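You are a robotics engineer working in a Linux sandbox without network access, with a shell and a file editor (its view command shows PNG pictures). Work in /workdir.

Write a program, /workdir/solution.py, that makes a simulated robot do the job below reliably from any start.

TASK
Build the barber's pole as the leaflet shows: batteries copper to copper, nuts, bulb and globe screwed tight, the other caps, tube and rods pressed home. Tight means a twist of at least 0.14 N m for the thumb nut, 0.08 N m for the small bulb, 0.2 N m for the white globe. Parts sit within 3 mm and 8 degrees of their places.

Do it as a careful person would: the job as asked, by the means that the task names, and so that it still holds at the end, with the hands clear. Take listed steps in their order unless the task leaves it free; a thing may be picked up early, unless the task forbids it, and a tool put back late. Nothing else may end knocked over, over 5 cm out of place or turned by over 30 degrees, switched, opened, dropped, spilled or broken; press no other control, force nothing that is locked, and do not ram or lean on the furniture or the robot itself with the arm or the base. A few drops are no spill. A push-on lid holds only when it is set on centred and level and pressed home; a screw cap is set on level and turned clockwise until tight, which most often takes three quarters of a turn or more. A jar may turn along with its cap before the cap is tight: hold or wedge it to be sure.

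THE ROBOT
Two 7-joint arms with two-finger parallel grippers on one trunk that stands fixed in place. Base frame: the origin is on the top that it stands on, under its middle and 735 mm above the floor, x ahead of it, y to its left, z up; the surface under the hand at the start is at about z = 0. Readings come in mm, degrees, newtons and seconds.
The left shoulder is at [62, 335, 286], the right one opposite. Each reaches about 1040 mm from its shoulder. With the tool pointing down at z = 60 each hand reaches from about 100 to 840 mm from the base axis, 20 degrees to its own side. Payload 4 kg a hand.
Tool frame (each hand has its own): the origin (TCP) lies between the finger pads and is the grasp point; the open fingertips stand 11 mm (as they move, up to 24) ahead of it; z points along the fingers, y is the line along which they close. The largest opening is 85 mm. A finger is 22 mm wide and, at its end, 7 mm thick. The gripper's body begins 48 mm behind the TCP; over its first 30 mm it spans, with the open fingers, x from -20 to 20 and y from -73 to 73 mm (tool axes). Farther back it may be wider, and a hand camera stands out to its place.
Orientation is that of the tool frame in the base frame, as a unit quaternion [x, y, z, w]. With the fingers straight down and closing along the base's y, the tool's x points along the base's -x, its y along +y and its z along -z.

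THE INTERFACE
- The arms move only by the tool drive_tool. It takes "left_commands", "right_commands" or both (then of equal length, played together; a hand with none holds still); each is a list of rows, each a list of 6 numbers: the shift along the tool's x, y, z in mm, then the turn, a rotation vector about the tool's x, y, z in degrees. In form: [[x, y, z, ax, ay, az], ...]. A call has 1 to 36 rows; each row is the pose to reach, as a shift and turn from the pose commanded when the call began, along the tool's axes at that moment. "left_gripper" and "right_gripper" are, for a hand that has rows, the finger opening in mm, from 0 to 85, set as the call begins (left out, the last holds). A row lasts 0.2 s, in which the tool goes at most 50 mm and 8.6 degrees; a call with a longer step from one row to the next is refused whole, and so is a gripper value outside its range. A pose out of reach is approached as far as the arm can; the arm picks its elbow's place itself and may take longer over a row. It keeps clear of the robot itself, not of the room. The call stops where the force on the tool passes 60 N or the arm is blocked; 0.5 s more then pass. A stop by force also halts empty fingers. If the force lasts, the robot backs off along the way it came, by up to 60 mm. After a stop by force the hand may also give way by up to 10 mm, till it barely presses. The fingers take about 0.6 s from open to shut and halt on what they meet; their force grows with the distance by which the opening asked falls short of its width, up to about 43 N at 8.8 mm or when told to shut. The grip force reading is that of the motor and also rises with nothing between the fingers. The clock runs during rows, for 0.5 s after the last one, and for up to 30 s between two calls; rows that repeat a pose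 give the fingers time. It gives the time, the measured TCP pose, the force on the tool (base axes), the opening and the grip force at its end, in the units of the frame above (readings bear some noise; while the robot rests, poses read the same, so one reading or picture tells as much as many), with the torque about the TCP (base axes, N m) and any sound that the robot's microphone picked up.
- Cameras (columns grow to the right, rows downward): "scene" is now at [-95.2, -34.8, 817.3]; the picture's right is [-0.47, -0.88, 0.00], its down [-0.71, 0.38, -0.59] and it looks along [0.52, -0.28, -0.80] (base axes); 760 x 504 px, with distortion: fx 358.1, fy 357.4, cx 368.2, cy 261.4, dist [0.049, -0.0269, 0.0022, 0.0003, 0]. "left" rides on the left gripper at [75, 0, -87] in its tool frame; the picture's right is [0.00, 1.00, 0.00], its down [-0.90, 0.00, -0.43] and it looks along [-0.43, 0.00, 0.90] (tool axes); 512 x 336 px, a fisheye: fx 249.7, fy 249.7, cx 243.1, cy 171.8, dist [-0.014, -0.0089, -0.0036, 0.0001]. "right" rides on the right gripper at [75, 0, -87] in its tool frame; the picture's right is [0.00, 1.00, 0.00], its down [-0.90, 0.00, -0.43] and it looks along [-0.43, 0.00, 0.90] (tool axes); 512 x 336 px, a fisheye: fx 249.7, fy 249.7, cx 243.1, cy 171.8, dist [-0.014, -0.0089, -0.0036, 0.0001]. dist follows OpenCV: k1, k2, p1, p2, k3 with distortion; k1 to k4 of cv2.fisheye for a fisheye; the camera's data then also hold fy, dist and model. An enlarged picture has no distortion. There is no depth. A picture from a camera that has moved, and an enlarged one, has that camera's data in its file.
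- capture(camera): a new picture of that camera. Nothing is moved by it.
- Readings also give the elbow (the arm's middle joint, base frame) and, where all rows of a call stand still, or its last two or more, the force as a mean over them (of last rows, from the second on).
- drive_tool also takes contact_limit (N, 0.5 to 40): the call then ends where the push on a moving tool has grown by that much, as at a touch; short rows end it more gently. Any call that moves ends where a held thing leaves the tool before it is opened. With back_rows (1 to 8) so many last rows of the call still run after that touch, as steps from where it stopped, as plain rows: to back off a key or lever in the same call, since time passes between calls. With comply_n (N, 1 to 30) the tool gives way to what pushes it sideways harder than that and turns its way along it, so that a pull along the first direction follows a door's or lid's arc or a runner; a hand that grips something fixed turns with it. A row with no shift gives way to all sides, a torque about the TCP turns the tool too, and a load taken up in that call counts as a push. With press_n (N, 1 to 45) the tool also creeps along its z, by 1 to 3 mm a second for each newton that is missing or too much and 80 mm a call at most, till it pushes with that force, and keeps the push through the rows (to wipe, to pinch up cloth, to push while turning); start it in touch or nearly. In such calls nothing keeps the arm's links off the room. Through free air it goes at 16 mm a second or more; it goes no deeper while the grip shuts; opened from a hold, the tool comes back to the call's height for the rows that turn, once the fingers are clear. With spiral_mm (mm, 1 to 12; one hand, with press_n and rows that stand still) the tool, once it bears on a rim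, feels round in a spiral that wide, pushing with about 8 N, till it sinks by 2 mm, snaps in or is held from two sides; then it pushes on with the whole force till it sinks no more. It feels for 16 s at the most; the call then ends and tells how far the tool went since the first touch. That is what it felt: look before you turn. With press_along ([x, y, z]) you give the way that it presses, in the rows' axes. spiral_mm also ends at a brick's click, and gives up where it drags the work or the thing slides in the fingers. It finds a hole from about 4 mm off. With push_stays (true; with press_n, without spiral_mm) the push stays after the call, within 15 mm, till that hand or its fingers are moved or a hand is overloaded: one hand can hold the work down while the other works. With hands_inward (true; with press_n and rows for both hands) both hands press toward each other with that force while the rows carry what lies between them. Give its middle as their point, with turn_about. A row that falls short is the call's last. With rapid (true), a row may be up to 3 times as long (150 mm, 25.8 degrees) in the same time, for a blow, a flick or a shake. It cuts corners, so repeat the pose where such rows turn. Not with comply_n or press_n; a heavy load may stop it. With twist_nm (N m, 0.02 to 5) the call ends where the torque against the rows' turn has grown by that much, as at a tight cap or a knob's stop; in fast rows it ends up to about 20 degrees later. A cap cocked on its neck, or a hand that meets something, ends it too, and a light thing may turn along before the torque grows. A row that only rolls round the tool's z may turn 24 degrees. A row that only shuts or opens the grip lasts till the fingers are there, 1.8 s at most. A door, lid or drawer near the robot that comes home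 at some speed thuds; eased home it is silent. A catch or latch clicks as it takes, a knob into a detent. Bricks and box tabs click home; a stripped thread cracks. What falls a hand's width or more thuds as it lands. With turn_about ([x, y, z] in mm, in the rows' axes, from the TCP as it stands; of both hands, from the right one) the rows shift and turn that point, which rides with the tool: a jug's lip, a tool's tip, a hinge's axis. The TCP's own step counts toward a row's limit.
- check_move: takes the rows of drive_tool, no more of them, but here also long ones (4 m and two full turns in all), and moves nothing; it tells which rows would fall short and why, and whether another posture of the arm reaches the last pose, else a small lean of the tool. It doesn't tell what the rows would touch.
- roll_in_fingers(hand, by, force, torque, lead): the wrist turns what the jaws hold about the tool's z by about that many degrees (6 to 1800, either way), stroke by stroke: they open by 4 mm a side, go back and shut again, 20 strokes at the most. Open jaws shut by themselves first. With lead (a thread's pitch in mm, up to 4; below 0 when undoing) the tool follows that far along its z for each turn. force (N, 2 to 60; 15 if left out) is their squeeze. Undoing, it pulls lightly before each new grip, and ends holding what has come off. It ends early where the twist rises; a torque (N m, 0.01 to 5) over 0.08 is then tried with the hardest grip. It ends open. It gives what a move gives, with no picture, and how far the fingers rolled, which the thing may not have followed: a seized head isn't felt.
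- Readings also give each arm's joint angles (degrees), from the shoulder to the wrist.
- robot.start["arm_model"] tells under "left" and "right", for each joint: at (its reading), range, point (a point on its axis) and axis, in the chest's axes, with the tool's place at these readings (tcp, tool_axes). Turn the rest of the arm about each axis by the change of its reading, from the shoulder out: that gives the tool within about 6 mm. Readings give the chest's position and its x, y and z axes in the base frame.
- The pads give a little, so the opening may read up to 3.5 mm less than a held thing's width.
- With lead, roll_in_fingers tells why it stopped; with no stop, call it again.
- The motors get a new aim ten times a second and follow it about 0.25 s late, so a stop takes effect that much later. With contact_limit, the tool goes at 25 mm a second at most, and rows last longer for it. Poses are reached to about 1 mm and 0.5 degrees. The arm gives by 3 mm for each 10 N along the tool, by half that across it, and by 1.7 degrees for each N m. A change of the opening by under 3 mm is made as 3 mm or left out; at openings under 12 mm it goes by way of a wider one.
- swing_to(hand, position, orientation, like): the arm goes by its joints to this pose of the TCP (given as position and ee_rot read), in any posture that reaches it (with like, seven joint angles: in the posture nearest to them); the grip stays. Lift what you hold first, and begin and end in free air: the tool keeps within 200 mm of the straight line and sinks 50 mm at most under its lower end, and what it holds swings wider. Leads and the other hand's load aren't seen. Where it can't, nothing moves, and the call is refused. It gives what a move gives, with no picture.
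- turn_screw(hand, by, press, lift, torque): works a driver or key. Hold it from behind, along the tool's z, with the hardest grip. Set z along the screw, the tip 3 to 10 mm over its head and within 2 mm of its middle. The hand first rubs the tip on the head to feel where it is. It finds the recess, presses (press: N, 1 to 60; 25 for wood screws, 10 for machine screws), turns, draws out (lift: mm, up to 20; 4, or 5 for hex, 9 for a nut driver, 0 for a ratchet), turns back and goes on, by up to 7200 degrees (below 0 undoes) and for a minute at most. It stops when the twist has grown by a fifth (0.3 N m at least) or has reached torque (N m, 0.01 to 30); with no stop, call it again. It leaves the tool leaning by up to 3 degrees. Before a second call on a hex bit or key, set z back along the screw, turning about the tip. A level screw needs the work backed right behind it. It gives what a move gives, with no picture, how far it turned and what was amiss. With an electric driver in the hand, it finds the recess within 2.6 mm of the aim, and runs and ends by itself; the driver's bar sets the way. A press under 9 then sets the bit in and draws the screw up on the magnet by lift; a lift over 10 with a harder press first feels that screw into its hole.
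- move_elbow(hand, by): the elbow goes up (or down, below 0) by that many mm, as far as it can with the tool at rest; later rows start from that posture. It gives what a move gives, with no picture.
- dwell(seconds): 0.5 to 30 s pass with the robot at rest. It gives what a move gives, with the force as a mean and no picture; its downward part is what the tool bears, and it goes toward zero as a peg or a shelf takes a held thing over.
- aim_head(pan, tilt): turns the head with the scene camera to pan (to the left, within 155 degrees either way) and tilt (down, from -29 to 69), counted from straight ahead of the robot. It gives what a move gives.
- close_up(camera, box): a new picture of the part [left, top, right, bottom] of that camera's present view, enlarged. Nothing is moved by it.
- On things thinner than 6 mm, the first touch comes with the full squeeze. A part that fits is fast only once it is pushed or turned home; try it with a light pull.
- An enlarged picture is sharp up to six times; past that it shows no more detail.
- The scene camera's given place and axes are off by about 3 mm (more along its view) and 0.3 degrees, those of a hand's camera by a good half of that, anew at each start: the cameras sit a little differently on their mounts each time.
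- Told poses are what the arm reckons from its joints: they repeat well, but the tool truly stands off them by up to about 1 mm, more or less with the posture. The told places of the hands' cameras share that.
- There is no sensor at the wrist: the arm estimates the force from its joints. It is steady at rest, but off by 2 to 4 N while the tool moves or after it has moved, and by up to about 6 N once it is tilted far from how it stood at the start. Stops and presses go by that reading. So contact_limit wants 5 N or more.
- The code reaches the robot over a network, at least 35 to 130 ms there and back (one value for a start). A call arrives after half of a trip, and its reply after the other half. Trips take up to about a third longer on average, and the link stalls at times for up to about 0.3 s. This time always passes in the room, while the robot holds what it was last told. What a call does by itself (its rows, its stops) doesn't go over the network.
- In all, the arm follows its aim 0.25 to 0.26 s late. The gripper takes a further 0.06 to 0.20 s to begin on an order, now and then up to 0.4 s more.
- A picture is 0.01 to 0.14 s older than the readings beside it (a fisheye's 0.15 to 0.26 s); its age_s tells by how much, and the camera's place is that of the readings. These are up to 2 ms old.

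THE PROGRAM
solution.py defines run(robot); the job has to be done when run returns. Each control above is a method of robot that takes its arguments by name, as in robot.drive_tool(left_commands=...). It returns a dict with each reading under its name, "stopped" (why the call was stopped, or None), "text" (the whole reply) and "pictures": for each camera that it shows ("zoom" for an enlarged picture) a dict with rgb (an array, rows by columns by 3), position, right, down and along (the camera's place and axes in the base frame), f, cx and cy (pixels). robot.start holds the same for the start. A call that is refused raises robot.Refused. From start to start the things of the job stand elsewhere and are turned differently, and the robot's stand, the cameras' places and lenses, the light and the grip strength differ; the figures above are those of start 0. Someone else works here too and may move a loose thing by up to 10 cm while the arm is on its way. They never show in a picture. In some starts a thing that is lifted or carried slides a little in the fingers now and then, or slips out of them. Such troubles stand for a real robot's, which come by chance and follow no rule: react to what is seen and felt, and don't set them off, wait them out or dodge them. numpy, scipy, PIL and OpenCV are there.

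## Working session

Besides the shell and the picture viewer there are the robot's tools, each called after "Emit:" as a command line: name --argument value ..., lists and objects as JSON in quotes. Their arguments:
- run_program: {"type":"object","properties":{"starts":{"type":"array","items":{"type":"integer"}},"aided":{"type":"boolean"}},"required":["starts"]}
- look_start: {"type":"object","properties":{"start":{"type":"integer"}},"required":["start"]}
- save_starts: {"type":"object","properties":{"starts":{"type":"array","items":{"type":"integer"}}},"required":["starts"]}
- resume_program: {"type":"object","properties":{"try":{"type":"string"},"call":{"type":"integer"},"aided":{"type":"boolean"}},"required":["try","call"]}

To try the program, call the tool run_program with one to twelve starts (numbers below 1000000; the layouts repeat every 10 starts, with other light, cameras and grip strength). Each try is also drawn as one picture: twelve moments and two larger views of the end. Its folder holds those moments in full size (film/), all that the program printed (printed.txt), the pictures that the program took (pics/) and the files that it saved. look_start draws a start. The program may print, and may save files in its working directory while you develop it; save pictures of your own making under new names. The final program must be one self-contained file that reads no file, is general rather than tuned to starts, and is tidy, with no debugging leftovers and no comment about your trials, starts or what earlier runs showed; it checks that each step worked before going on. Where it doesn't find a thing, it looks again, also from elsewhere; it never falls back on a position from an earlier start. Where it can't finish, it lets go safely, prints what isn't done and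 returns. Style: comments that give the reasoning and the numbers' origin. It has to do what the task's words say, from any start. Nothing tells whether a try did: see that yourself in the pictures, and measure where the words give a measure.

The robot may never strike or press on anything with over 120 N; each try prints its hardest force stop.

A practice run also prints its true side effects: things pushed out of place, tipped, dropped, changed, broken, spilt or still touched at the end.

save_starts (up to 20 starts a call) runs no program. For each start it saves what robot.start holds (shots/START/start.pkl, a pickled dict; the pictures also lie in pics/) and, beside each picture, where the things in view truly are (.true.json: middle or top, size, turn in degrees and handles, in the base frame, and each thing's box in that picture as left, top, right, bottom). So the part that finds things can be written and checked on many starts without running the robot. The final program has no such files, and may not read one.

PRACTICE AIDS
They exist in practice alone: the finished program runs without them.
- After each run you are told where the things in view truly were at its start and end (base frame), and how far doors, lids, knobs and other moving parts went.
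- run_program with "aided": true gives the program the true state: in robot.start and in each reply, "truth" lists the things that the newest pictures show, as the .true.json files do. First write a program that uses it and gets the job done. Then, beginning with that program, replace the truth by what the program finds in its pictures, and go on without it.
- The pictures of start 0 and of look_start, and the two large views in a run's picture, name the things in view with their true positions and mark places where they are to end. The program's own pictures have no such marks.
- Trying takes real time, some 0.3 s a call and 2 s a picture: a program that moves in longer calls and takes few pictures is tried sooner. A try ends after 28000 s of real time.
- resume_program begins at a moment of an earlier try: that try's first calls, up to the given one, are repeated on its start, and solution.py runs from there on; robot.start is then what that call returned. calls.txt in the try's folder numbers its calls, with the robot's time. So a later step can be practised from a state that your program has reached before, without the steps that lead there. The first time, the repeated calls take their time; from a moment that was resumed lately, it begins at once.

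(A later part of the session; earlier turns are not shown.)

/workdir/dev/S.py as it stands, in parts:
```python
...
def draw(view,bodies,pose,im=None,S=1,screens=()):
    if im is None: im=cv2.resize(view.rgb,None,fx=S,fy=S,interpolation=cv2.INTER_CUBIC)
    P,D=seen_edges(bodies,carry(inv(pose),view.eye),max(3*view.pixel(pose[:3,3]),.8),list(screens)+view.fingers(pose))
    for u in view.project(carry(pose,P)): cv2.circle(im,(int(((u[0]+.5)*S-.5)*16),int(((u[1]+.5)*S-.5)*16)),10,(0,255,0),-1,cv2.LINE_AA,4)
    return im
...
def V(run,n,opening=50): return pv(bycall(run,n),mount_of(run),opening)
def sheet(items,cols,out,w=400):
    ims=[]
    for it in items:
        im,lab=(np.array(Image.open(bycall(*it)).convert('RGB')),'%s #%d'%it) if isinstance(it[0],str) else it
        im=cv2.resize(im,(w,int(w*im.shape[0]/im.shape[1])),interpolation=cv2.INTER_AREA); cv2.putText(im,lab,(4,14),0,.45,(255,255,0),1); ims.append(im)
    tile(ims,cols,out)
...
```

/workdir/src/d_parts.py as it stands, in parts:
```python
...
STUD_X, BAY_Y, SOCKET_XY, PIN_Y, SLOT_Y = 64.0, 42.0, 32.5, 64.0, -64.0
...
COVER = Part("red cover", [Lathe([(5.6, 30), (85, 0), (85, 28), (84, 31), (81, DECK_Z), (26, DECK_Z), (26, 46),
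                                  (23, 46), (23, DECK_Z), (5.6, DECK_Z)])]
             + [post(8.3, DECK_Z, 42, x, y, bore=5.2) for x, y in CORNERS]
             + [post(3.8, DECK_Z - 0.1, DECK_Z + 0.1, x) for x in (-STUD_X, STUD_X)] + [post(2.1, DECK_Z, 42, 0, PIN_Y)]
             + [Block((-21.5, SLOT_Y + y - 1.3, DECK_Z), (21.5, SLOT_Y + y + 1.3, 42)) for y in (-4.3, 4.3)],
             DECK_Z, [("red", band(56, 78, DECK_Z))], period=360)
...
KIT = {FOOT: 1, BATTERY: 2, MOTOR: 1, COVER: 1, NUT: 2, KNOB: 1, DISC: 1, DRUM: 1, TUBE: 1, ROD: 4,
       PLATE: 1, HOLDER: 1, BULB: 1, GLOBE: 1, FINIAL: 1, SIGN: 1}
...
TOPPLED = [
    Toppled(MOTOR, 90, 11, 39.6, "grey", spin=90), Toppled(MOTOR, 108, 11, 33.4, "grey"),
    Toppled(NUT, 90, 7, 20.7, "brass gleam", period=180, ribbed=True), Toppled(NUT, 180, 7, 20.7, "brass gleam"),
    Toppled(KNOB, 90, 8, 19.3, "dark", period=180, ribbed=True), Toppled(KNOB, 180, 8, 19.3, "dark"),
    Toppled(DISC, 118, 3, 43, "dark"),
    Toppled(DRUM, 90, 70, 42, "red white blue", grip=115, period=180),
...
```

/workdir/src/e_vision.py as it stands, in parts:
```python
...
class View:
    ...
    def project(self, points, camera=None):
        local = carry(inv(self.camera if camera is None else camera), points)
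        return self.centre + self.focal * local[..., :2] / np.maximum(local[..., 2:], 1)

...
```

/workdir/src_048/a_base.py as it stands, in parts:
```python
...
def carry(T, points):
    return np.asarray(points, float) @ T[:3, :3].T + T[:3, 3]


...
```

Emit:
run_program --starts '[66,67,68]' --aided true

```text
start 66: the program ran to its end; ended at 1479 s after 663 calls; force stops 3, the hardest at 81 N; side effects: none; picture: runs/049_start66/film.png
truly, at the start (base frame, mm): iron pole foot middle [412.0, -183.0, 30.0], turned 135.0 degrees; gear motor middle [588.0, -125.0, 24.0], turned 131.0 degrees; round battery middle [622.0, -556.0, 19.0], turned 120.0 degrees; round battery middle [667.0, -530.0, 19.0], turned 120.0 degrees; red pole cover middle [563.0, -352.0, 23.0], turned 132.0 degrees; striped drum middle [285.0, -260.0, 70.0], turned 124.0 degrees; open sign middle [190.0, 149.0, 25.0], turned 139.0 degrees; thumb nut middle [677.0, -290.0, 7.0], turned 162.0 degrees; thumb nut middle [711.0, -244.0, 7.0], turned 157.0 degrees; ribbed switch cap middle [240.0, 176.0, 8.0], turned 145.0 degrees; drive disc middle [747.0, -436.0, 15.0], turned 151.0 degrees; clear tube middle [229.0, -80.0, 80.0], turned 136.0 degrees; guard rod middle [183.0, -28.0, 92.0], turned 133.0 degrees; guard rod middle [156.0, 2.0, 92.0], turned 133.0 degrees; guard rod middle [129.0, 31.0, 92.0], turned 133.0 degrees; guard rod middle [102.0, 60.0, 92.0], turned 133.0 degrees
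truly, at the end (base frame, mm): iron pole foot middle [413.0, -183.0, 30.0], turned 135.0 degrees; gear motor middle [412.0, -183.0, 36.0], turned 135.0 degrees; round battery middle [442.0, -155.0, 25.0], turned -45.0 degrees; round battery middle [383.0, -212.0, 25.0], turned 135.0 degrees; red pole cover middle [414.0, -184.0, 37.0], turned 135.0 degrees; striped drum middle [412.0, -183.0, 125.0], turned 127.0 degrees; open sign middle [524.0, -80.0, 20.0], turned 0.0 degrees; thumb nut middle [458.0, -229.0, 53.0], turned -163.0 degrees; thumb nut middle [367.0, -138.0, 53.0], turned 178.0 degrees; ribbed switch cap middle [368.0, -229.0, 54.0], turned 100.0 degrees; drive disc middle [412.0, -183.0, 66.0], turned -174.0 degrees; clear tube middle [414.0, -184.0, 127.0], turned 159.0 degrees; guard rod middle [360.0, -189.0, 133.0], turned 101.0 degrees; guard rod middle [412.0, -238.0, 133.0], turned 53.0 degrees; guard rod middle [463.0, -176.0, 133.0], turned 163.0 degrees; guard rod middle [414.0, -130.0, 132.0], turned 128.0 degrees
the sign does not go into its place.
the arm was stopped: stopped in row 8 (right hand): the force on the tool passed its limit at 72 N (the readings are from after the stop); the commanded pose is now the measured one.
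the arm was stopped: stopped in row 27 (right hand): the force on the tool passed its limit at 64 N (the readings are from after the stop); the commanded pose is now the measured one.
the arm was stopped: stopped in row 34 (right hand): the force on the tool passed its limit at 81 N (the readings are from after the stop); the commanded pose is now the measured one.
GAVE UP the sign could not be put in its place

start 67: the program ran to its end; ended at 1524 s after 729 calls; force stops 0; side effects: none; picture: runs/049_start67/film.png
truly, at the start (base frame, mm): iron pole foot middle [371.0, -171.0, 30.0], turned 126.0 degrees; gear motor middle [587.0, -114.0, 24.0], turned 130.0 degrees; round battery middle [695.0, -444.0, 19.0], turned 162.0 degrees; round battery middle [711.0, -395.0, 19.0], turned 162.0 degrees; red pole cover middle [519.0, -351.0, 23.0], turned 135.0 degrees; striped drum middle [205.0, -73.0, 70.0], turned 164.0 degrees; open sign middle [187.0, 251.0, 25.0], turned 109.0 degrees; thumb nut middle [631.0, -265.0, 7.0], turned 157.0 degrees; thumb nut middle [643.0, -161.0, 7.0], turned 112.0 degrees; ribbed switch cap middle [328.0, 181.0, 8.0], turned 141.0 degrees; drive disc middle [675.0, -226.0, 15.0], turned 153.0 degrees; clear tube middle [202.0, -219.0, 80.0], turned 147.0 degrees; guard rod middle [138.0, 14.0, 92.0], turned 136.0 degrees; guard rod middle [109.0, 42.0, 92.0], turned 136.0 degrees; guard rod middle [81.0, 70.0, 92.0], turned 136.0 degrees; guard rod middle [52.0, 98.0, 92.0], turned 136.0 degrees
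truly, at the end (base frame, mm): iron pole foot middle [372.0, -171.0, 30.0], turned 126.0 degrees; gear motor middle [372.0, -171.0, 36.0], turned 126.0 degrees; round battery middle [338.0, -196.0, 25.0], turned 126.0 degrees; round battery middle [406.0, -148.0, 25.0], turned -54.0 degrees; red pole cover middle [372.0, -171.0, 37.0], turned 126.0 degrees; striped drum middle [372.0, -171.0, 125.0], turned 129.0 degrees; open sign middle [424.0, -134.0, 66.0], turned 126.0 degrees; thumb nut middle [334.0, -119.0, 53.0], turned 161.0 degrees; thumb nut middle [409.0, -223.0, 53.0], turned 93.0 degrees; ribbed switch cap middle [320.0, -208.0, 54.0], turned 97.0 degrees; clear tube middle [372.0, -171.0, 126.0], turned 123.0 degrees; guard rod middle [326.0, -164.0, 132.0], turned 161.0 degrees; guard rod middle [364.0, -216.0, 132.0], turned 81.0 degrees; guard rod middle [417.0, -178.0, 132.0], turned 151.0 degrees; guard rod middle [379.0, -126.0, 132.0], turned 91.0 degrees; blue crown middle [372.0, -171.0, 215.0], turned 126.0 degrees
the sign does not go into its place.

start 68: the program ran to its end; ended at 1506 s after 713 calls; force stops 0; side effects: none; picture: runs/049_start68/film.png
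truly, at the start (base frame, mm): iron pole foot middle [448.0, -192.0, 30.0], turned 135.0 degrees; gear motor middle [582.0, -150.0, 24.0], turned 146.0 degrees; round battery middle [663.0, -477.0, 19.0], turned 113.0 degrees; round battery middle [711.0, -456.0, 19.0], turned 113.0 degrees; red pole cover middle [546.0, -365.0, 23.0], turned 135.0 degrees; striped drum middle [275.0, -230.0, 70.0], turned 115.0 degrees; open sign middle [157.0, 104.0, 25.0], turned 136.0 degrees; thumb nut middle [630.0, -250.0, 7.0], turned 108.0 degrees; thumb nut middle [712.0, -222.0, 7.0], turned 162.0 degrees; ribbed switch cap middle [379.0, 108.0, 8.0], turned 107.0 degrees; drive disc middle [724.0, -357.0, 15.0], turned 155.0 degrees; clear tube middle [210.0, -69.0, 80.0], turned 135.0 degrees; guard rod middle [181.0, -165.0, 92.0], turned 142.0 degrees; guard rod middle [150.0, -140.0, 92.0], turned 142.0 degrees; guard rod middle [119.0, -116.0, 92.0], turned 142.0 degrees; guard rod middle [87.0, -91.0, 92.0], turned 142.0 degrees
truly, at the end (base frame, mm): iron pole foot middle [448.0, -192.0, 30.0], turned 135.0 degrees; gear motor middle [449.0, -192.0, 36.0], turned 135.0 degrees; round battery middle [478.0, -163.0, 25.0], turned -45.0 degrees; round battery middle [418.0, -221.0, 25.0], turned 135.0 degrees; red pole cover middle [449.0, -192.0, 37.0], turned 135.0 degrees; striped drum middle [448.0, -192.0, 125.0], turned 110.0 degrees; open sign middle [494.0, -148.0, 66.0], turned 134.0 degrees; thumb nut middle [493.0, -238.0, 53.0], turned 90.0 degrees; thumb nut middle [403.0, -147.0, 53.0], turned 153.0 degrees; ribbed switch cap middle [403.0, -237.0, 54.0], turned 51.0 degrees; drive disc middle [449.0, -192.0, 66.0], turned 179.0 degrees;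 clear tube middle [449.0, -192.0, 126.0], turned 89.0 degrees; guard rod middle [403.0, -192.0, 132.0], turned -64.0 degrees; guard rod middle [448.0, -238.0, 132.0], turned 47.0 degrees; guard rod middle [495.0, -193.0, 132.0], turned 136.0 degrees; guard rod middle [449.0, -146.0, 132.0], turned 156.0 degrees
the lamp holder is no longer where it was.
```

```bash
cd /workdir; cat dev/lg.sh; dev/lg.sh runs/049_start66 170 | awk '/^== 9 /{p=1} p' | grep -v '^ J\|close look\|eased\|still there\| work \|^stock\|travel\|  L \| plan '
```

```text
#!/bin/bash
grep -v travel $1/log.txt | grep -v '^stock' | grep -v '^ plan' | sed 's/stopped: the twist at the wrist rose to the torque asked for/TORQUE/; s/fingers rolled/rolled/' | cut -c1-${2:-140}
== 9 the clear tube #260 t659
 sight 0.55 [-0.2  0.1] -0.1
 in hand #269 [(0.45, [-0.0, 0.1, 1.0])] w 57.3
 in hand #273 [(0.42, [-0.0, 0.3, 1.3]), (0.42, [-0.0, 0.3, 1.3])] w 57.3
  touch #275 [ 0.1 -0.2  1.1] F4 T(414 -183 z47 y150 t0) 
  press16 #276 [ 0.2 -0.1  0.9] F14 T(414 -184 z47 y150 t0) 
  press24 #277 [0.1 0.4 0.1] F22 T(413 -184 z46 y150 t0) heard: snap
 inspect 0.60 [-0.1 -0.3 -1.4] T(413 -184 z46 y150 t0) 0
== 10 the guard rod #281 t700
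 sight 0.58 [ 0.5 -0.6] 0.1
 in hand #290 [(0.67, [-0.0, 0.1, 0.8])] w 9.9
 in hand #294 [(0.61, [-0.0, 0.1, 0.9]), (0.61, [-0.0, 0.1, 0.9])] w 9.9
 steer 0.83 0.74 [0.  0.2] [ 0.3 -1.1]
  touch #297 [0.4 0.5 1.3] F3 T(368 -183 z47 y148 t0) 
  press16 #298 [ 1.2  0.1 -0.1] F16 T(367 -183 z46 y148 t0) heard: snap
 inspect 0.76 [-0.1 -0.2 -0.5] T(367 -184 z46 y148 t0) 0
== 11 the guard rod #302 t735
 sight 0.60 [-0.2  0.5] -0.0
 in hand #312 [(0.7, [0.0, 0.0, 0.5])] w 9.9
 in hand #317 [(0.58, [0.0, -0.0, 0.5]), (0.57, [0.0, 0.0, 0.5])] w 9.9
 steer 0.79 0.84 [-0.1  0.1] [0.1 0.7]
  touch #320 [ 0.6 -0.6  1.2] F-0 T(414 -229 z47 y77 t0) 
  press16 #321 [ 0.9 -0.3 -0.1] F17 T(413 -230 z46 y77 t0) heard: snap
 inspect 0.78 [ 0.2 -0.  -0.7] T(413 -230 z46 y77 t0) 0
== 12 the guard rod #325 t784
 sight 0.62 [-0.1 -0.2] 0.1
 in hand #334 [(0.67, [0.0, 0.1, 0.5])] w 9.9
 in hand #339 [(0.63, [0.0, 0.1, 0.6]), (0.63, [0.0, 0.1, 0.6])] w 9.9
 steer 0.86 0.81 [-0.2  0. ] [-1.1 -0.9]
  touch #342 [ 0.3 -0.   1.3] F0 T(460 -184 z47 y167 t0) 
  press16 #343 [ 1.1  0.6 -0.2] F16 T(460 -183 z46 y167 t0) heard: snap
 inspect 0.77 [ 0.   0.2 -0.1] T(459 -184 z46 y167 t0) 0
== 13 the guard rod #347 t826
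 sight 0.62 [ 0.2 -0.1] -0.0
 in hand #356 [(0.67, [0.0, 0.1, 0.3])] w 9.6
 in hand #361 [(0.65, [0.0, 0.1, 0.3]), (0.65, [0.0, 0.1, 0.3])] w 9.6
 steer 0.84 0.75 [-0.2 -0.1] [ 0.6 -0.9]
  touch #364 [-0.1  0.5  1.2] F4 T(413 -137 z47 y128 t0) 
  press16 #365 [0.6 0.4 0.2] F16 T(414 -138 z46 y128 t0) heard: snap
 inspect 0.82 [-0.2  0.  -0.6] T(413 -138 z46 y128 t0) 0
== 14 the blue top plate #369 t861
 sight 0.62 [ 0.5 -0.2] 0.0
 marks 0.63 [-0.2  0.1] -0.1
 in hand #379 [(0.71, [-0.0, 0.1, 0.9])] w 50.9
 in hand #383 [(0.71, [-0.0, 0.1, 0.9]), (0.71, [-0.0, 0.1, 0.9])] w 50.9
  touch #385 [0.  0.1 1.7] F1  
  press16 #386 [ 0.1 -0.1  0.3] F15  heard: snap
 inspect 0.67 [-0.1 -0.1 -0.6]  0
== 15 the lamp holder #390 t896
 sight 0.71 [-0.6 -0.1] 0.3
 in hand #399 [(0.83, [0.0, -0.0, 0.7])] w 25.9
 steady [-80. 301. 207. -36.] [-84. 282. 207. -36.]
 in hand #407 [(0.77, [0.0, -0.0, 0.7]), (0.77, [0.0, -0.0, 0.7])] w 25.9
  touch #409 [ 0.3  0.3 12.8] F5  
  press16 #410 [0.3 0.4 0.5] F6  heard: snap
 inspect 0.82 [ 0.3 -0.1 -0.8]  0
== 16 the bulb #418 t964
 sight 0.67 [ 0.2 -0.3] 0.0
 marks 0.53 [0.1 0.2] 0.0
 in hand #427 [(0.69, [-0.0, 0.1, 0.1])] w 22.7
 steady [-80. 301. 207. -36.] [-83. 282. 207. -36.]
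 in hand #436 [(0.76, [-0.0, 0.0, 0.1]), (0.76, [-0.0, 0.0, 0.1])] w 22.7
  touch #438 [0.4 0.4 8.1] F-1  
  centre 0.69 0.73 0.83 [ 0.16  0.37 -0.26] -0.3
  centre 0.68 0.57 -0.24 [ 0.3   0.4  -0.35] -0.1
  centre 0.69 -0.48 0.00 [ 0.15  0.44 -0.32] -0.2
  stroke #447 Tz 0.01 F 0 1 -1 p 413.6 -183.2 280.8 w 22.7 g 6.0 L -0 -2 2 T-0.13 tu(y150 t0 z46)  
  centre 0.70 -0.10 -0.31 [ 0.33  0.43 -0.21] -0.3
  stroke #450 Tz 0.03 F -0 0 -1 p 413.4 -183.7 279.3 w 22.7 g 7.8 L -0 -2 2 T-0.11 tu(y150 t0 z46)  
  centre 0.70 -0.37 0.33 [-0.04  0.47 -0.12] -0.4
  stroke #453 Tz 0.11 F 0 1 -1 p 413.8 -183.1 277.6 w 22.7 g 7.1 L -0 -2 2 T-0.11 tu(y150 t0 z46)  
  centre 0.69 -0.55 -0.01 [ 0.28  0.43 -0.18] -0.4
  centre 0.71 -0.41 0.02 [ 0.32  0.46 -0.15] -0.4
  stroke #458 Tz 0.03 F -1 1 -0 p 413.6 -183.3 276.4 w 22.7 g 7.5 L -0 -2 2 T-0.09 tu(y150 t0 z46)  
  centre 0.68 0.54 0.66 [ 0.37  0.4  -0.06] -0.4
  centre 0.69 -0.63 -0.30 [ 0.2   0.34 -0.25] -0.3
  centre 0.69 0.33 -0.46 [ 0.36  0.48 -0.41] -0.3
  centre 0.68 0.55 0.50 [ 0.38  0.14 -0.05] -0.4
  stroke #468 Tz 0.01 F -1 -0 0 p 413.6 -183.3 275.2 w 22.7 g 7.4 L -0 -2 1 T-0.09 tu(y150 t0 z46)  
  centre 0.68 -0.33 0.28 [ 0.    0.42 -0.32] -0.3
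  idle -0.02 felt [0.14 0.21 0.1 ]3 #484 Tz 0.08 F -2 -0 14 p 414.1 -183.5 274.9 w 22.7 g 31.6 L 1 -1 1 T-0.15 tu(y150 t0 z46)  
 inspect 0.87 [ 0.1  0.2 -0.9]  0
== 17 the white globe #492 t1112
 sight 0.65 [0.1 0.8] 0.0
 in hand #502 [(0.72, [0.0, -0.0, 0.4])] w 57.3
 steady [-80. 300. 207. -36.] [-83. 281. 207. -36.]
 in hand #511 [(0.76, [0.0, -0.0, 0.4]), (0.76, [0.0, -0.0, 0.4])] w 57.3
  touch #513 [-0.  -0.3  6.9] F-1  
  centre 0.72 0.07 -0.11 [ 0.16 -0.2  -0.23] -0.5
  stroke #518 Tz -0.11 F -0 1 -0 p 413.9 -183.1 265.6 w 59.2 g 12.4 L -1 -0 1 T-0.06 tu(y150 t0 z46)  
  centre 0.71 0.17 -0.12 [ 0.06 -0.51 -0.31] -0.5
  stroke #521 Tz 0.01 F -1 2 -1 p 413.8 -183.0 263.5 w 56.3 g 1.9 L -1 -1 0 T-0.06 tu(y150 t0 z46)  
  centre 0.73 0.26 -1.00 [ 0.25 -0.69 -0.42] -0.6
  centre 0.72 0.38 -0.06 [ 0.07 -0.25 -0.19] -0.4
  stroke #526 Tz 0.18 F 0 2 -1 p 413.6 -183.1 261.4 w 59.2 g 12.2 L -1 -1 0 T-0.10 tu(y150 t0 z46)  
  centre 0.74 -0.64 -0.07 [-0.05 -0.66 -0.42] -0.7
  centre 0.75 -0.64 -0.08 [-0.15 -0.68 -0.44] -0.3
  centre 0.75 0.31 -0.26 [-0.01 -0.55 -0.42] -0.4
  idle -0.04 felt [0.16 0.17 0.19 0.22 0.18 0.26 0.29 0.32]8 #549 Tz 0.28 F 1 -1 -1 p 413.5 -183.2 261.4 w 58.9 g 31.1 L 0 0 0 T-0.18 tu(y150 t0 z46)  
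 inspect 0.85 [ 0.2 -0.3  1.2]  0
== 18 the brass finial #556 t1239
 sight 0.67 [-0.4 -0.4] -0.5
 marks 0.89 [0.4 0.1] 0.0
 in hand #565 [(0.72, [0.0, -0.0, -0.5])] w 17.6
 steady [-79. 299. 207. -36.] [-83. 279. 207. -36.]
 in hand #574 [(0.7, [0.0, 0.0, -0.5]), (0.71, [0.0, -0.0, -0.5])] w 17.6
  touch #576 [0.4 0.3 2.3] F-1  
  press16 #577 [0.2 0.2 1.1] F16  heard: snap
 inspect 0.86 [ 0.1 -0.1  1.4]  0
== 19 the sign #585 t1309
 sight 0.25 [ 0.  -0.3] 0.1
 marks 0.45 [-1.6 -1.3] 0.0
 in hand #594 [(0.74, [1.5, -0.3, 2.4])] w 60.0
 in hand #599 [(0.61, [-0.6, -0.1, -0.8]), (0.61, [-0.6, -0.1, -0.8])] w 60.0
 SLID -2.1 -3.3
  touch #601 [ 0.4  0.6 13.3] F-1 T(457 -140 z55 y135 t0) 
 in hand #602 [(0.61, [3.6, -0.1, 5.8]), (0.61, [3.6, -0.1, 5.8])] w 60.0
 SLID 2.1 3.3
  touch #604 [-0.7  0.4  9.4] F-1 T(456 -140 z55 y135 t0) 
  touch #606 [-1.4 -0.4  9.3] F-1 T(455 -141 z55 y135 t0) 
  touch #608 [ 0.1 -1.5  9.3] F-1 T(457 -142 z55 y135 t0) 
  touch #610 [ 0.8 -0.8  9.5] F-0 T(458 -141 z55 y135 t0) 
  touch #612 [0.9 0.2 9.2] F-1 T(458 -140 z55 y135 t0) 
  touch #614 [0.3 1.8 9.4] F-2 T(457 -139 z55 y135 t0) 
  touch #616 [-1.3  1.8  9.5] F-1 T(455 -138 z55 y135 t0) 
  touch #618 [-2.   0.4  9.5] F-1 T(455 -140 z55 y135 t0) 
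  touch #620 [-2.2 -1.2  9.5] F-2 T(455 -142 z55 y135 t0) 
  touch #622 [-1.1 -2.2  9.4] F-1 T(456 -143 z55 y136 t0) 
  touch #624 [ 0.3 -1.9  9.3] F-2 T(457 -142 z55 y135 t0) 
  touch #626 [ 1.9 -2.3  9.6] F0 T(459 -142 z55 y136 t1) 
  touch #628 [ 1.9 -0.1  9.4] F-1 T(458 -141 z55 y135 t1) 
  touch #630 [2.7 0.7 9.3] F-1 T(459 -140 z55 y135 t0) 
  touch #632 [1.1 2.6 9.4] F-0 T(458 -138 z55 y135 t0) 
  touch #634 [-0.4  2.1  9.3] F0 T(456 -138 z55 y135 t0) 
TROUBLE the sign does not go into its place [ 457. -137.   55.] T(456 -138 z55 y135 t0)
== 19 the sign #634 t1382
 aside to [462. -58.] 0
   HEARD pop #636
   HEARD pop, pop, pop, pop, pop #637
TROUBLE the arm was stopped: stopped in row 8 (right hand): the force on the tool passed its limit at 72 N (the readings are from after the stop); the commanded pose is n
== 19 the sign #637 t1398
 sight 0.35 [-0.1  1.1] -0.3
 marks 0.54 [-0.   0.1] 0.0
   HEARD pop #643
TROUBLE the arm was stopped: stopped in row 27 (right hand): the force on the tool passed its limit at 64 N (the readings are from after the stop); the commanded pose is 
== 19 the sign #643 t1414
 sight 0.05 [5.  1.7] -0.3
 sight 0.04 [ 2.4 -4.1] 2.0
 sight 0.29 [ 0.8 -0.2] 0.9
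 marks 0.56 [ 0.  -0.1] 0.0
   HEARD pop #655
TROUBLE the arm was stopped: stopped in row 34 (right hand): the force on the tool passed its limit at 81 N (the readings are from after the stop); the commanded pose is 
GAVE UP the sign could not be put in its place
 aside to [525. -81.] 0
```

View /workdir/runs/049_start67/film.png

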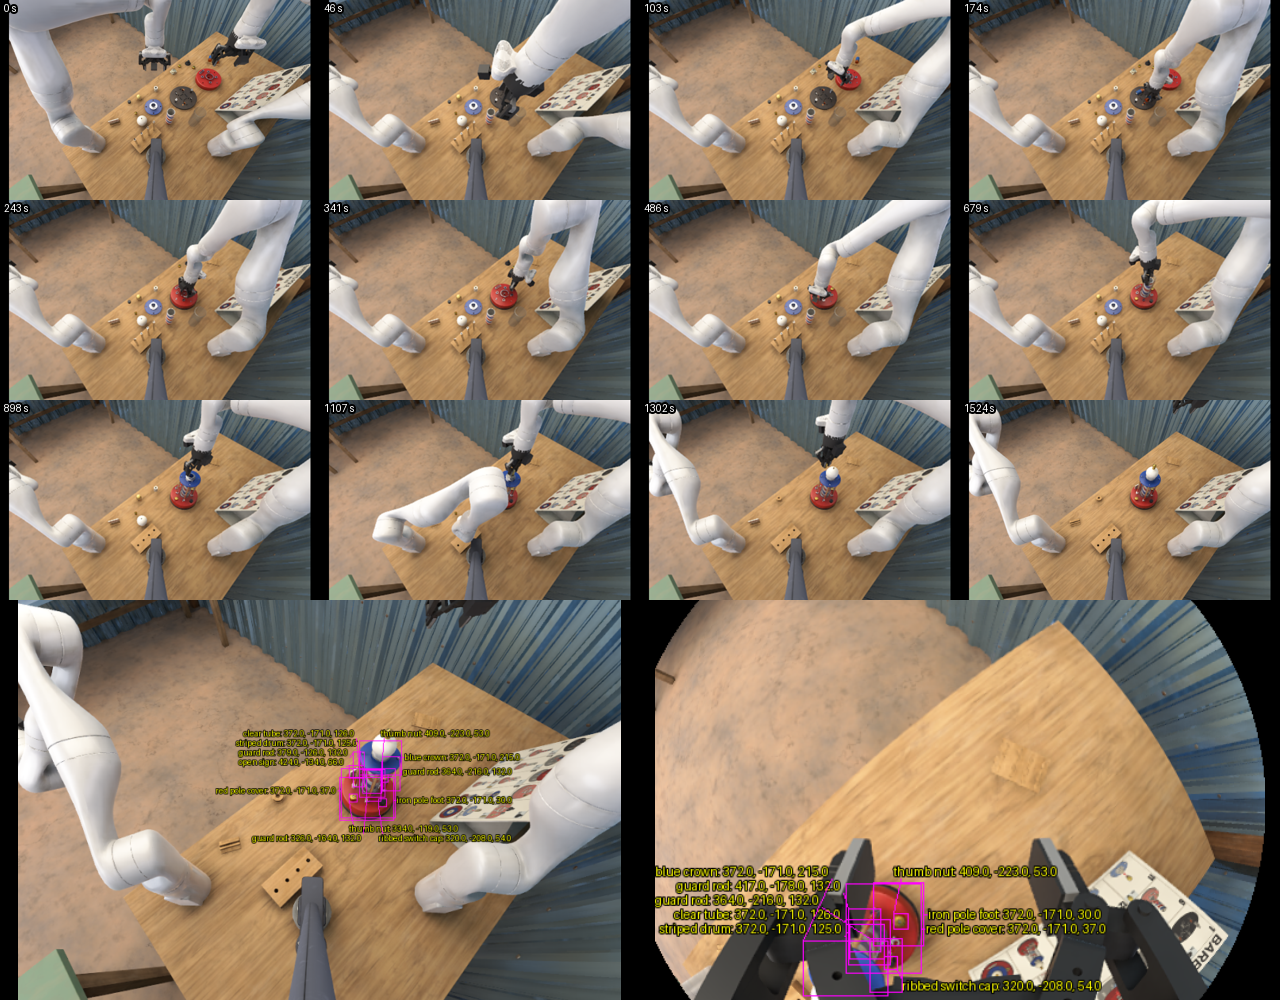

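```bash
cd /workdir; for s in 67 68; do echo "--- $s"; dev/lg.sh runs/049_start$s 150 | awk '/^== 19 /{p=1} p' | grep -v '^ J\|eased\|^stock\|travel\|  L ' | awk '/touch/{n++; if(n>3&&n<17) next} {print}'; done; echo; awk '/^== 19 /{p=1} p' runs/049_start66/log.txt | grep -v touch | cut -c1-150 | head -40; grep -h "TROUBLE\|HEARD\|SLID" runs/049_start6[78]/log.txt | cut -c1-170;  dev/lg.sh runs/049_start68 150 | awk '/^== 15 /{p=1} /^== 16 /{p=0} p' | grep -v '^ J\|  L '
```

```text
--- 67
== 19 the sign #620 t1350
 sight 0.29 [-0.   0.2] 0.2
 marks 0.53 [-1.4 -1. ] 0.0
 close look sign [(0.99, [185.9, 248.5], 108.7), (0.44, [192.0, 230.6], 108.8)]
 still there 0.65 [-0.2  0.5 -0. ]
 in hand #629 [(0.61, [0.4, 0.9, 0.6])] w 59.9
 work 0.50 [1.4 1.3]
 in hand #634 [(0.56, [1.6, 0.9, 2.6]), (0.56, [1.6, 0.9, 2.6])] w 59.9
 SLID 1.2 2.0
  touch #636 [-0.   0.1  8.6] F2 T(422 -136 z55 y126 t1) 
 in hand #637 [(0.55, [-0.8, 0.2, -1.4]), (0.55, [-0.8, 0.2, -1.4])] w 59.9
 SLID -1.2 -2.0
  touch #639 [-0.8  0.8 11. ] F1 T(421 -135 z55 y126 t0) 
  touch #641 [-1.1 -0.3 10.9] F1 T(421 -136 z55 y126 t1) 
  touch #669 [ 0.6  2.2 11.1] F0 T(422 -134 z55 y125 t1) 
TROUBLE the sign does not go into its place [ 421. -134.   57.] T(422 -134 z55 y125 t1)
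== 19 the sign #669 t1424
 aside to [ 476. -103.] 120
 above #676 [(0.82, 0.0, 474, -103, 0, 121), (0.47, 0.0, 465, -86, 0, 121)]
 aside [(np.float64(0.74), 0.0, 474.9, -103.2, 0.0, 0), (np.float64(0.4), 0.0, 465.3, -88.9, -0.4, 0)] T(477 -102 z0 y121 t0)
 sight 0.28 [0.1 0.1] 0.4
 marks 0.52 [-1.3 -1.1] 0.0
 close look sign [(0.83, [474.6, -103.0], 120.5), (0.56, [465.7, -87.8], 120.4)]
 still there 0.72 [ 0.2 -0.3 -1.1]
 in hand #687 [(0.6, [2.0, 0.1, 3.1])] w 59.9
 work 0.52 [1.3 1.2]
 in hand #691 [(0.63, [2.0, 0.7, 3.2]), (0.63, [2.0, 0.7, 3.2])] w 59.9
  touch #693 [ 0.4 -0.6  9.8] F1 T(422 -136 z55 y126 t0) 
 in hand #694 [(0.62, [2.0, 0.6, 3.2]), (0.62, [2.0, 0.6, 3.2])] w 59.9
  touch #696 [-0.8  1.6  9.7] F0 T(421 -134 z55 y126 t0) 
  touch #698 [-1.5 -0.1  9.6] F0 T(421 -136 z55 y126 t0) 
  touch #700 [ 0.4 -1.1  9.6] F1 T(422 -137 z55 y126 t0) 
  touch #702 [ 0.2 -0.6  9.7] F2 T(422 -136 z55 y126 t0) 
  touch #704 [ 1.5 -0.   9.6] F-1 T(423 -136 z55 y126 t0) 
  touch #706 [0.4 1.5 9.7] F1 T(422 -134 z55 y126 t0) 
  touch #708 [-1.6  1.8  9.6] F2 T(420 -134 z55 y126 t0) 
  touch #710 [-2.2  0.4  9.7] F1 T(420 -135 z55 y126 t0) 
  touch #712 [-1.9 -0.6  9.7] F2 T(420 -136 z55 y126 t1) 
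  touch #714 [-2.1 -1.8  9.7] F0 T(420 -137 z55 y126 t0) 
  touch #716 [-0.  -2.5  9.6] F1 T(422 -138 z55 y126 t0) 
  touch #718 [ 1.2 -1.4  9.4] F0 T(423 -137 z55 y126 t0) 
  touch #720 [ 2.6 -1.1  9.4] F0 T(425 -137 z55 y126 t0) 
  touch #722 [2.  1.  9.1] F1 T(424 -134 z55 y126 t1) 
  touch #724 [1.6 1.7 0.6] F2 T(424 -134 z46 y126 t0) 
 inspect 0.68 [ 0.  -0.1 -1.3] T(424 -134 z46 y126 t0) 0
DONE 1518.1 loose 0
--- 68
== 19 the sign #661 t1421
 sight 0.28 [ 0.  -0.4] 0.5
 marks 0.54 [-1.2 -1.5] 0.0
 close look sign [(0.9, [156.7, 104.4], 135.5), (0.62, [147.4, 113.5], 135.4)]
 still there 0.74 [ 0.  -0.   2.2]
 in hand #670 [(0.71, [1.5, -1.1, 2.4])] w 60.0
 work 0.51 [0.5 0.8]
 in hand #675 [(0.6, [1.5, -0.1, 2.4]), (0.6, [-0.6, -0.1, -1.0])] w 60.0
  touch #677 [ 0.  -0.5  9.5] F1 T(492 -150 z55 y135 t0) 
 in hand #678 [(0.59, [1.5, -0.2, 2.4]), (0.59, [-0.6, -0.2, -1.0])] w 60.0
  touch #680 [-1.2  1.1  9.4] F0 T(491 -148 z55 y135 t0) 
  touch #682 [-0.6 -0.1  9.5] F-0 T(492 -150 z55 y135 t0) 
 inspect 0.68 [-0.4  0.5 -6.6] T(494 -148 z46 y134 t0) 0
DONE 1499.8 loose 0

== 19 the sign #585 t1309
 plan 112 along 0.0 w 60 lean 32 rolls -10 23
  travel 355 [355, 354] 354
 J  #586 405 -191 353 roll 32 swing 8 j 52 8 36 89 -5 83 29 e 107 -279 701 
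 sight 0.25 [ 0.  -0.3] 0.1
 marks 0.45 [-1.6 -1.3] 0.0
  travel 354 [362, 362] 163
 J  #588 141 92 163 roll -21 swing 5 j 88 25 13 102 -7 52 -23 e 71 -146 664 
 close look sign [(0.97, [189.7, 150.0], 139.0), (0.52, [202.5, 138.9], 139.0)]
 plan 113 along 0.0 w 60 lean 32 rolls -10 23
  travel 163 [163, 85] 85
 J  #590 210 175 85 roll -9 swing 5 j 70 66 7 44 -15 101 -14 e 197 30 456 
 still there 0.75 [ 0.  -0.   2.3]
 in hand #594 [(0.74, [1.5, -0.3, 2.4])] w 60.0
  travel 71 [77, 77, 101, 101, 132, 132, 147, 147, 109, 109] 111
 J  #597 464 -131 112 roll 23 swing 12 j 38 54 16 67 -2 90 20 e 330 -121 531 
 work 0.56 [0.2 0.4]
 in hand #599 [(0.61, [-0.6, -0.1, -0.8]), (0.61, [-0.6, -0.1, -0.8])] w 60.0
 SLID -2.1 -3.3
 in hand #602 [(0.61, [3.6, -0.1, 5.8]), (0.61, [3.6, -0.1, 5.8])] w 60.0
 SLID 2.1 3.3
TROUBLE the sign does not go into its place [ 457. -137.   55.] T(456 -138 z55 y135 t0)
== 19 the sign #634 t1382
 aside to [462. -58.] 0
  travel 115 [109, 109, 132, 132, 147, 147, 267, 267] 55
   HEARD pop #636
   HEARD pop, pop, pop, pop, pop #637
TROUBLE the arm was stopped: stopped in row 8 (right hand): the force on the tool passed its limit at 72 N (the readings are from after the stop); the
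== 19 the sign #637 t1398
 J lifted #639 489 -53 206 roll -94 swing 13 j 38 26 28 102 -48 54 -68 e 211 -218 662 
  travel 206 [225, 225, 240, 240, 225, 225] 354
 J  #640 452 -63 354 roll -110 swing 19 j 57 24 38 70 -15 89 -106 e 161 -184 666 
 sight 0.35 [-0.1  1.1] -0.3
 marks 0.54 [-0.   0.1] 0.0
 J lifted #642 452 -63 354 roll -110 swing 11 j 48 22 24 70 -9 88 -111 e 173 -210 672 
  travel 354 [253, 253, 268, 268, 283, 283] 111
   HEARD pop #643
TROUBLE the arm was stopped: stopped in row 27 (right hand): the force on the tool passed its limit at 64 N (the readings are from after the stop); th
== 19 the sign #643 t1414
  travel 273 [298, 298, 283, 283, 268, 268, 223, 223] 354
 SLID 1.2 2.0
 SLID -1.2 -2.0
TROUBLE the sign does not go into its place [ 421. -134.   57.] T(422 -134 z55 y125 t1)
   HEARD pop #396
TROUBLE the lamp holder is no longer where it was [550. -56.   0.] 
== 15 the lamp holder #429 t958
 sight 0.70 [0.2 0.1] -0.0
 close look lamp holder [(0.83, [550.2, -56.1], 0.0), (0.13, [547.9, -61.8], 0.0)]
 still there 0.15 [ 0.1 -0.6  3.4]
TROUBLE the lamp holder is no longer where it was [550. -56.   0.] 
== 15 the lamp holder #436 t969
 above #440 []
 seen [(0.81, 0.0, 509, -16, 0), (0.73, 0.0, 510, -17, 11), (0.37, 0.0, 515, -19, 45)]
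 above #444 [(0.68, 0.0, 509, -16, 0, 0)]
 aside [(np.float64(0.74), 0.0, 509.7, -16.6, 0.0, 0)] 
 sight 0.70 [ 0.2 -0.1] 0.1
 close look lamp holder [(0.84, [509.7, -16.8], 0.0), (0.15, [506.8, -22.0], 0.0)]
 still there 0.85 [ 0.  -0.1 -1.2]
 in hand #455 [(0.76, [0.0, 0.1, 0.9])] w 24.3
 steady [-68. 298. 207. -42.] [-70. 274. 207. -42.]
 work 0.72 [-0.2  0.1]
 in hand #463 [(0.7, [0.0, 0.0, 0.9]), (0.7, [0.0, 0.0, 0.9])] w 24.3
  touch #465 [ 0.1  0.2 13.1] F6  
  press16 #466 [-0.2  0.3  1.2] F8  heard: snap
  eased #467 [-0.1  0.  -0.2] F3  
 inspect 0.88 [0.  0.2 0.5]  0
```

```bash
cd /workdir/dev; python - <<'EOF'
from S import *
r='049_start66'
sheet([(r,n) for n in (588,591,593,594,598,599)],3,'/tmp/a.png',480)
EOF
sed -n 585,604p ../runs/049_start66/calls.txt | cut -c1-100
```

```text
585 1308.8 s close_up
586 1311.6 s drive_tool
587 1311.6 s close_up
588 1316.8 s drive_tool
589 1316.9 s close_up
590 1320.5 s drive_tool
591 1320.5 s close_up
592 1323.1 s drive_tool
593 1324.8 s drive_tool
594 1324.8 s close_up
595 1326.0 s drive_tool
596 1334.0 s drive_tool
597 1335.0 s drive_tool
598 1335.0 s close_up
599 1335.4 s close_up
600 1336.8 s drive_tool
601 1338.3 s drive_tool
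602 1338.3 s close_up
603 1339.4 s drive_tool
604 1341.1 s drive_tool
```

View /tmp/a.png

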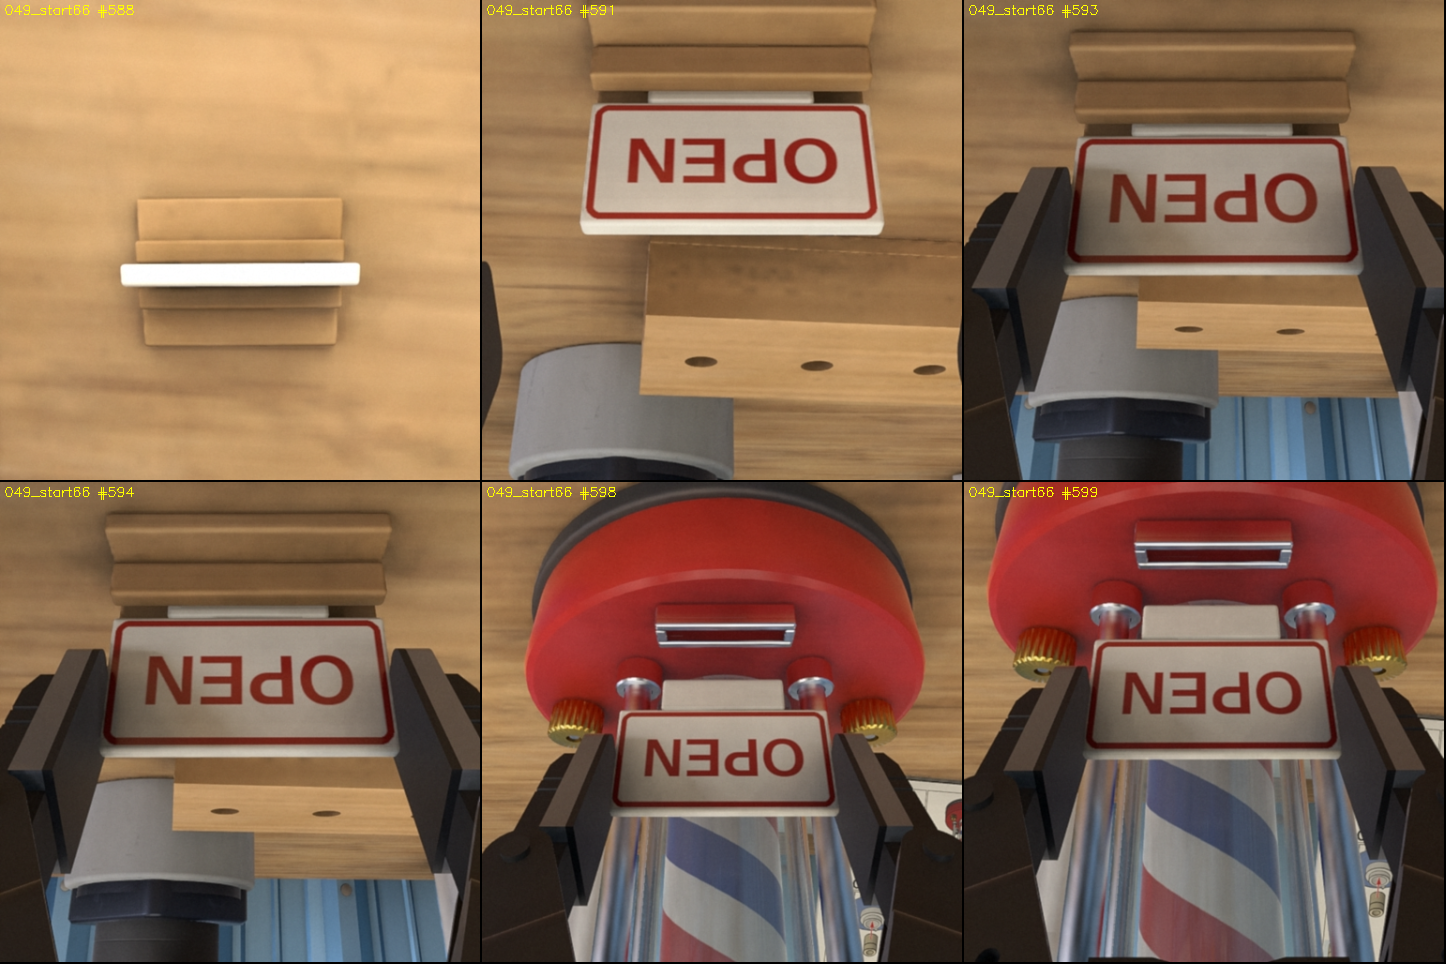

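```bash
cd /workdir/dev; cat > t42.py <<'EOF'
from S import *
def state(run,k):
    return next(d for d in map(json.loads,open(f'/workdir/runs/{run}/state.txt')) if d['step']==k)
PL=list(KIT)+TOPPLED
def pose_of(run,k,part): return np.array(next(t['pose'] for t in state(run,k)['things'] if PL[t['kind']] is part))
if __name__=='__main__':
    ims=[]
    for r,n in (('049_start66',585),('049_start67',620),('049_start68',661)):
        v=V(r,n,26); C=pose_of(r,19,COVER)
        im=draw(v,COVER.bodies,C,S=2); ims.append((im,r))
        u=(v.project(carry(C,[0,SLOT_Y,42]))*2).astype(int)
        raw=cv2.resize(v.rgb,None,fx=2,fy=2,interpolation=cv2.INTER_CUBIC)
        ims.append((cv2.resize(im[u[1]-130:u[1]+130,u[0]-130:u[0]+130],None,fx=3,fy=3,interpolation=cv2.INTER_CUBIC),''))
    sheet(ims[0::2]+ims[1::2],3,'/tmp/a.png',480)
EOF
python t42.py; cd ..; dev/lg.sh runs/049_start68 150 | awk '/^== 19 /{p=1} p' | grep touch; grep -n -B12 -A12 "HEARD pop #396" runs/049_start68/log.txt | grep -v ' J \|travel' | cut -c1-140
```

```text
  touch #677 [ 0.  -0.5  9.5] F1 T(492 -150 z55 y135 t0) 
  touch #680 [-1.2  1.1  9.4] F0 T(491 -148 z55 y135 t0) 
  touch #682 [-0.6 -0.1  9.5] F-0 T(492 -150 z55 y135 t0) 
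  touch #684 [-0.4 -1.4  9.5] F0 T(492 -151 z55 y135 t0) 
  touch #686 [ 1.1 -0.8  9.4] F-0 T(494 -150 z55 y135 t0) 
  touch #688 [0.5 0.6 9.7] F0 T(493 -149 z55 y135 t0) 
  touch #690 [0.9 0.8 9.5] F-0 T(493 -149 z55 y135 t0) 
  touch #692 [-1.7  1.2  9.4] F0 T(491 -148 z55 y135 t0) 
  touch #694 [-2.6  1.3  9.7] F0 T(490 -148 z55 y135 t0) 
  touch #696 [-1.6 -1.5  9.5] F1 T(491 -151 z55 y134 t0) 
  touch #698 [-1.6 -2.   9.5] F1 T(491 -151 z55 y135 t0) 
  touch #700 [ 0.5 -2.3  9.6] F1 T(493 -152 z55 y135 t0) 
  touch #702 [ 1.4 -1.2  9.4] F1 T(494 -151 z55 y134 t0) 
  touch #704 [ 2.8 -0.6  9.6] F0 T(495 -150 z55 y135 t0) 
  touch #706 [1.4 1.1 9.5] F-0 T(494 -148 z55 y135 t0) 
  touch #708 [1.5 1.5 0.3] F-1 T(494 -148 z46 y134 t0) 
393- close look blue top plate [(0.71, [334.0, -22.6], 43.7)]
394- plan 12 along 0.0 w 51 lean 0 rolls 5 34
397- still there 0.79 [-0.1  0.2 -0.2]
398- in hand #388 [(0.74, [0.0, -0.1, 0.3])] w 50.9
401- work 0.44 [ 0.3 -0.2]
402- in hand #392 [(0.72, [0.0, -0.2, 0.3]), (0.72, [0.0, -0.1, 0.3])] w 50.9
403-  touch #394 [ 0.  -0.2  1.3] F1  
404-  press16 #395 [0.2 0.  0. ] F16  heard: snap
405:   HEARD pop #396
406-  eased #396 [-0.7 -0.5  0.4] F4  heard: pop
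407- inspect 0.68 [-0.1  0.1  0.3]  1
410-  on #401 [-0.6  0.8 -1.2] F1  
411-  again18 #402 [ 1.3  1.2 -4.3] F19  
412-  again26 #403 [ 1.6  1.6 -4.8] F26  
413-SHORT [ -0.8  -1.  -13.8] []
416-  on #407 [ 1.8  2.1 -2.4] F6  
417-  again18 #408 [ 2.7  2.2 -3.3] F20  
```

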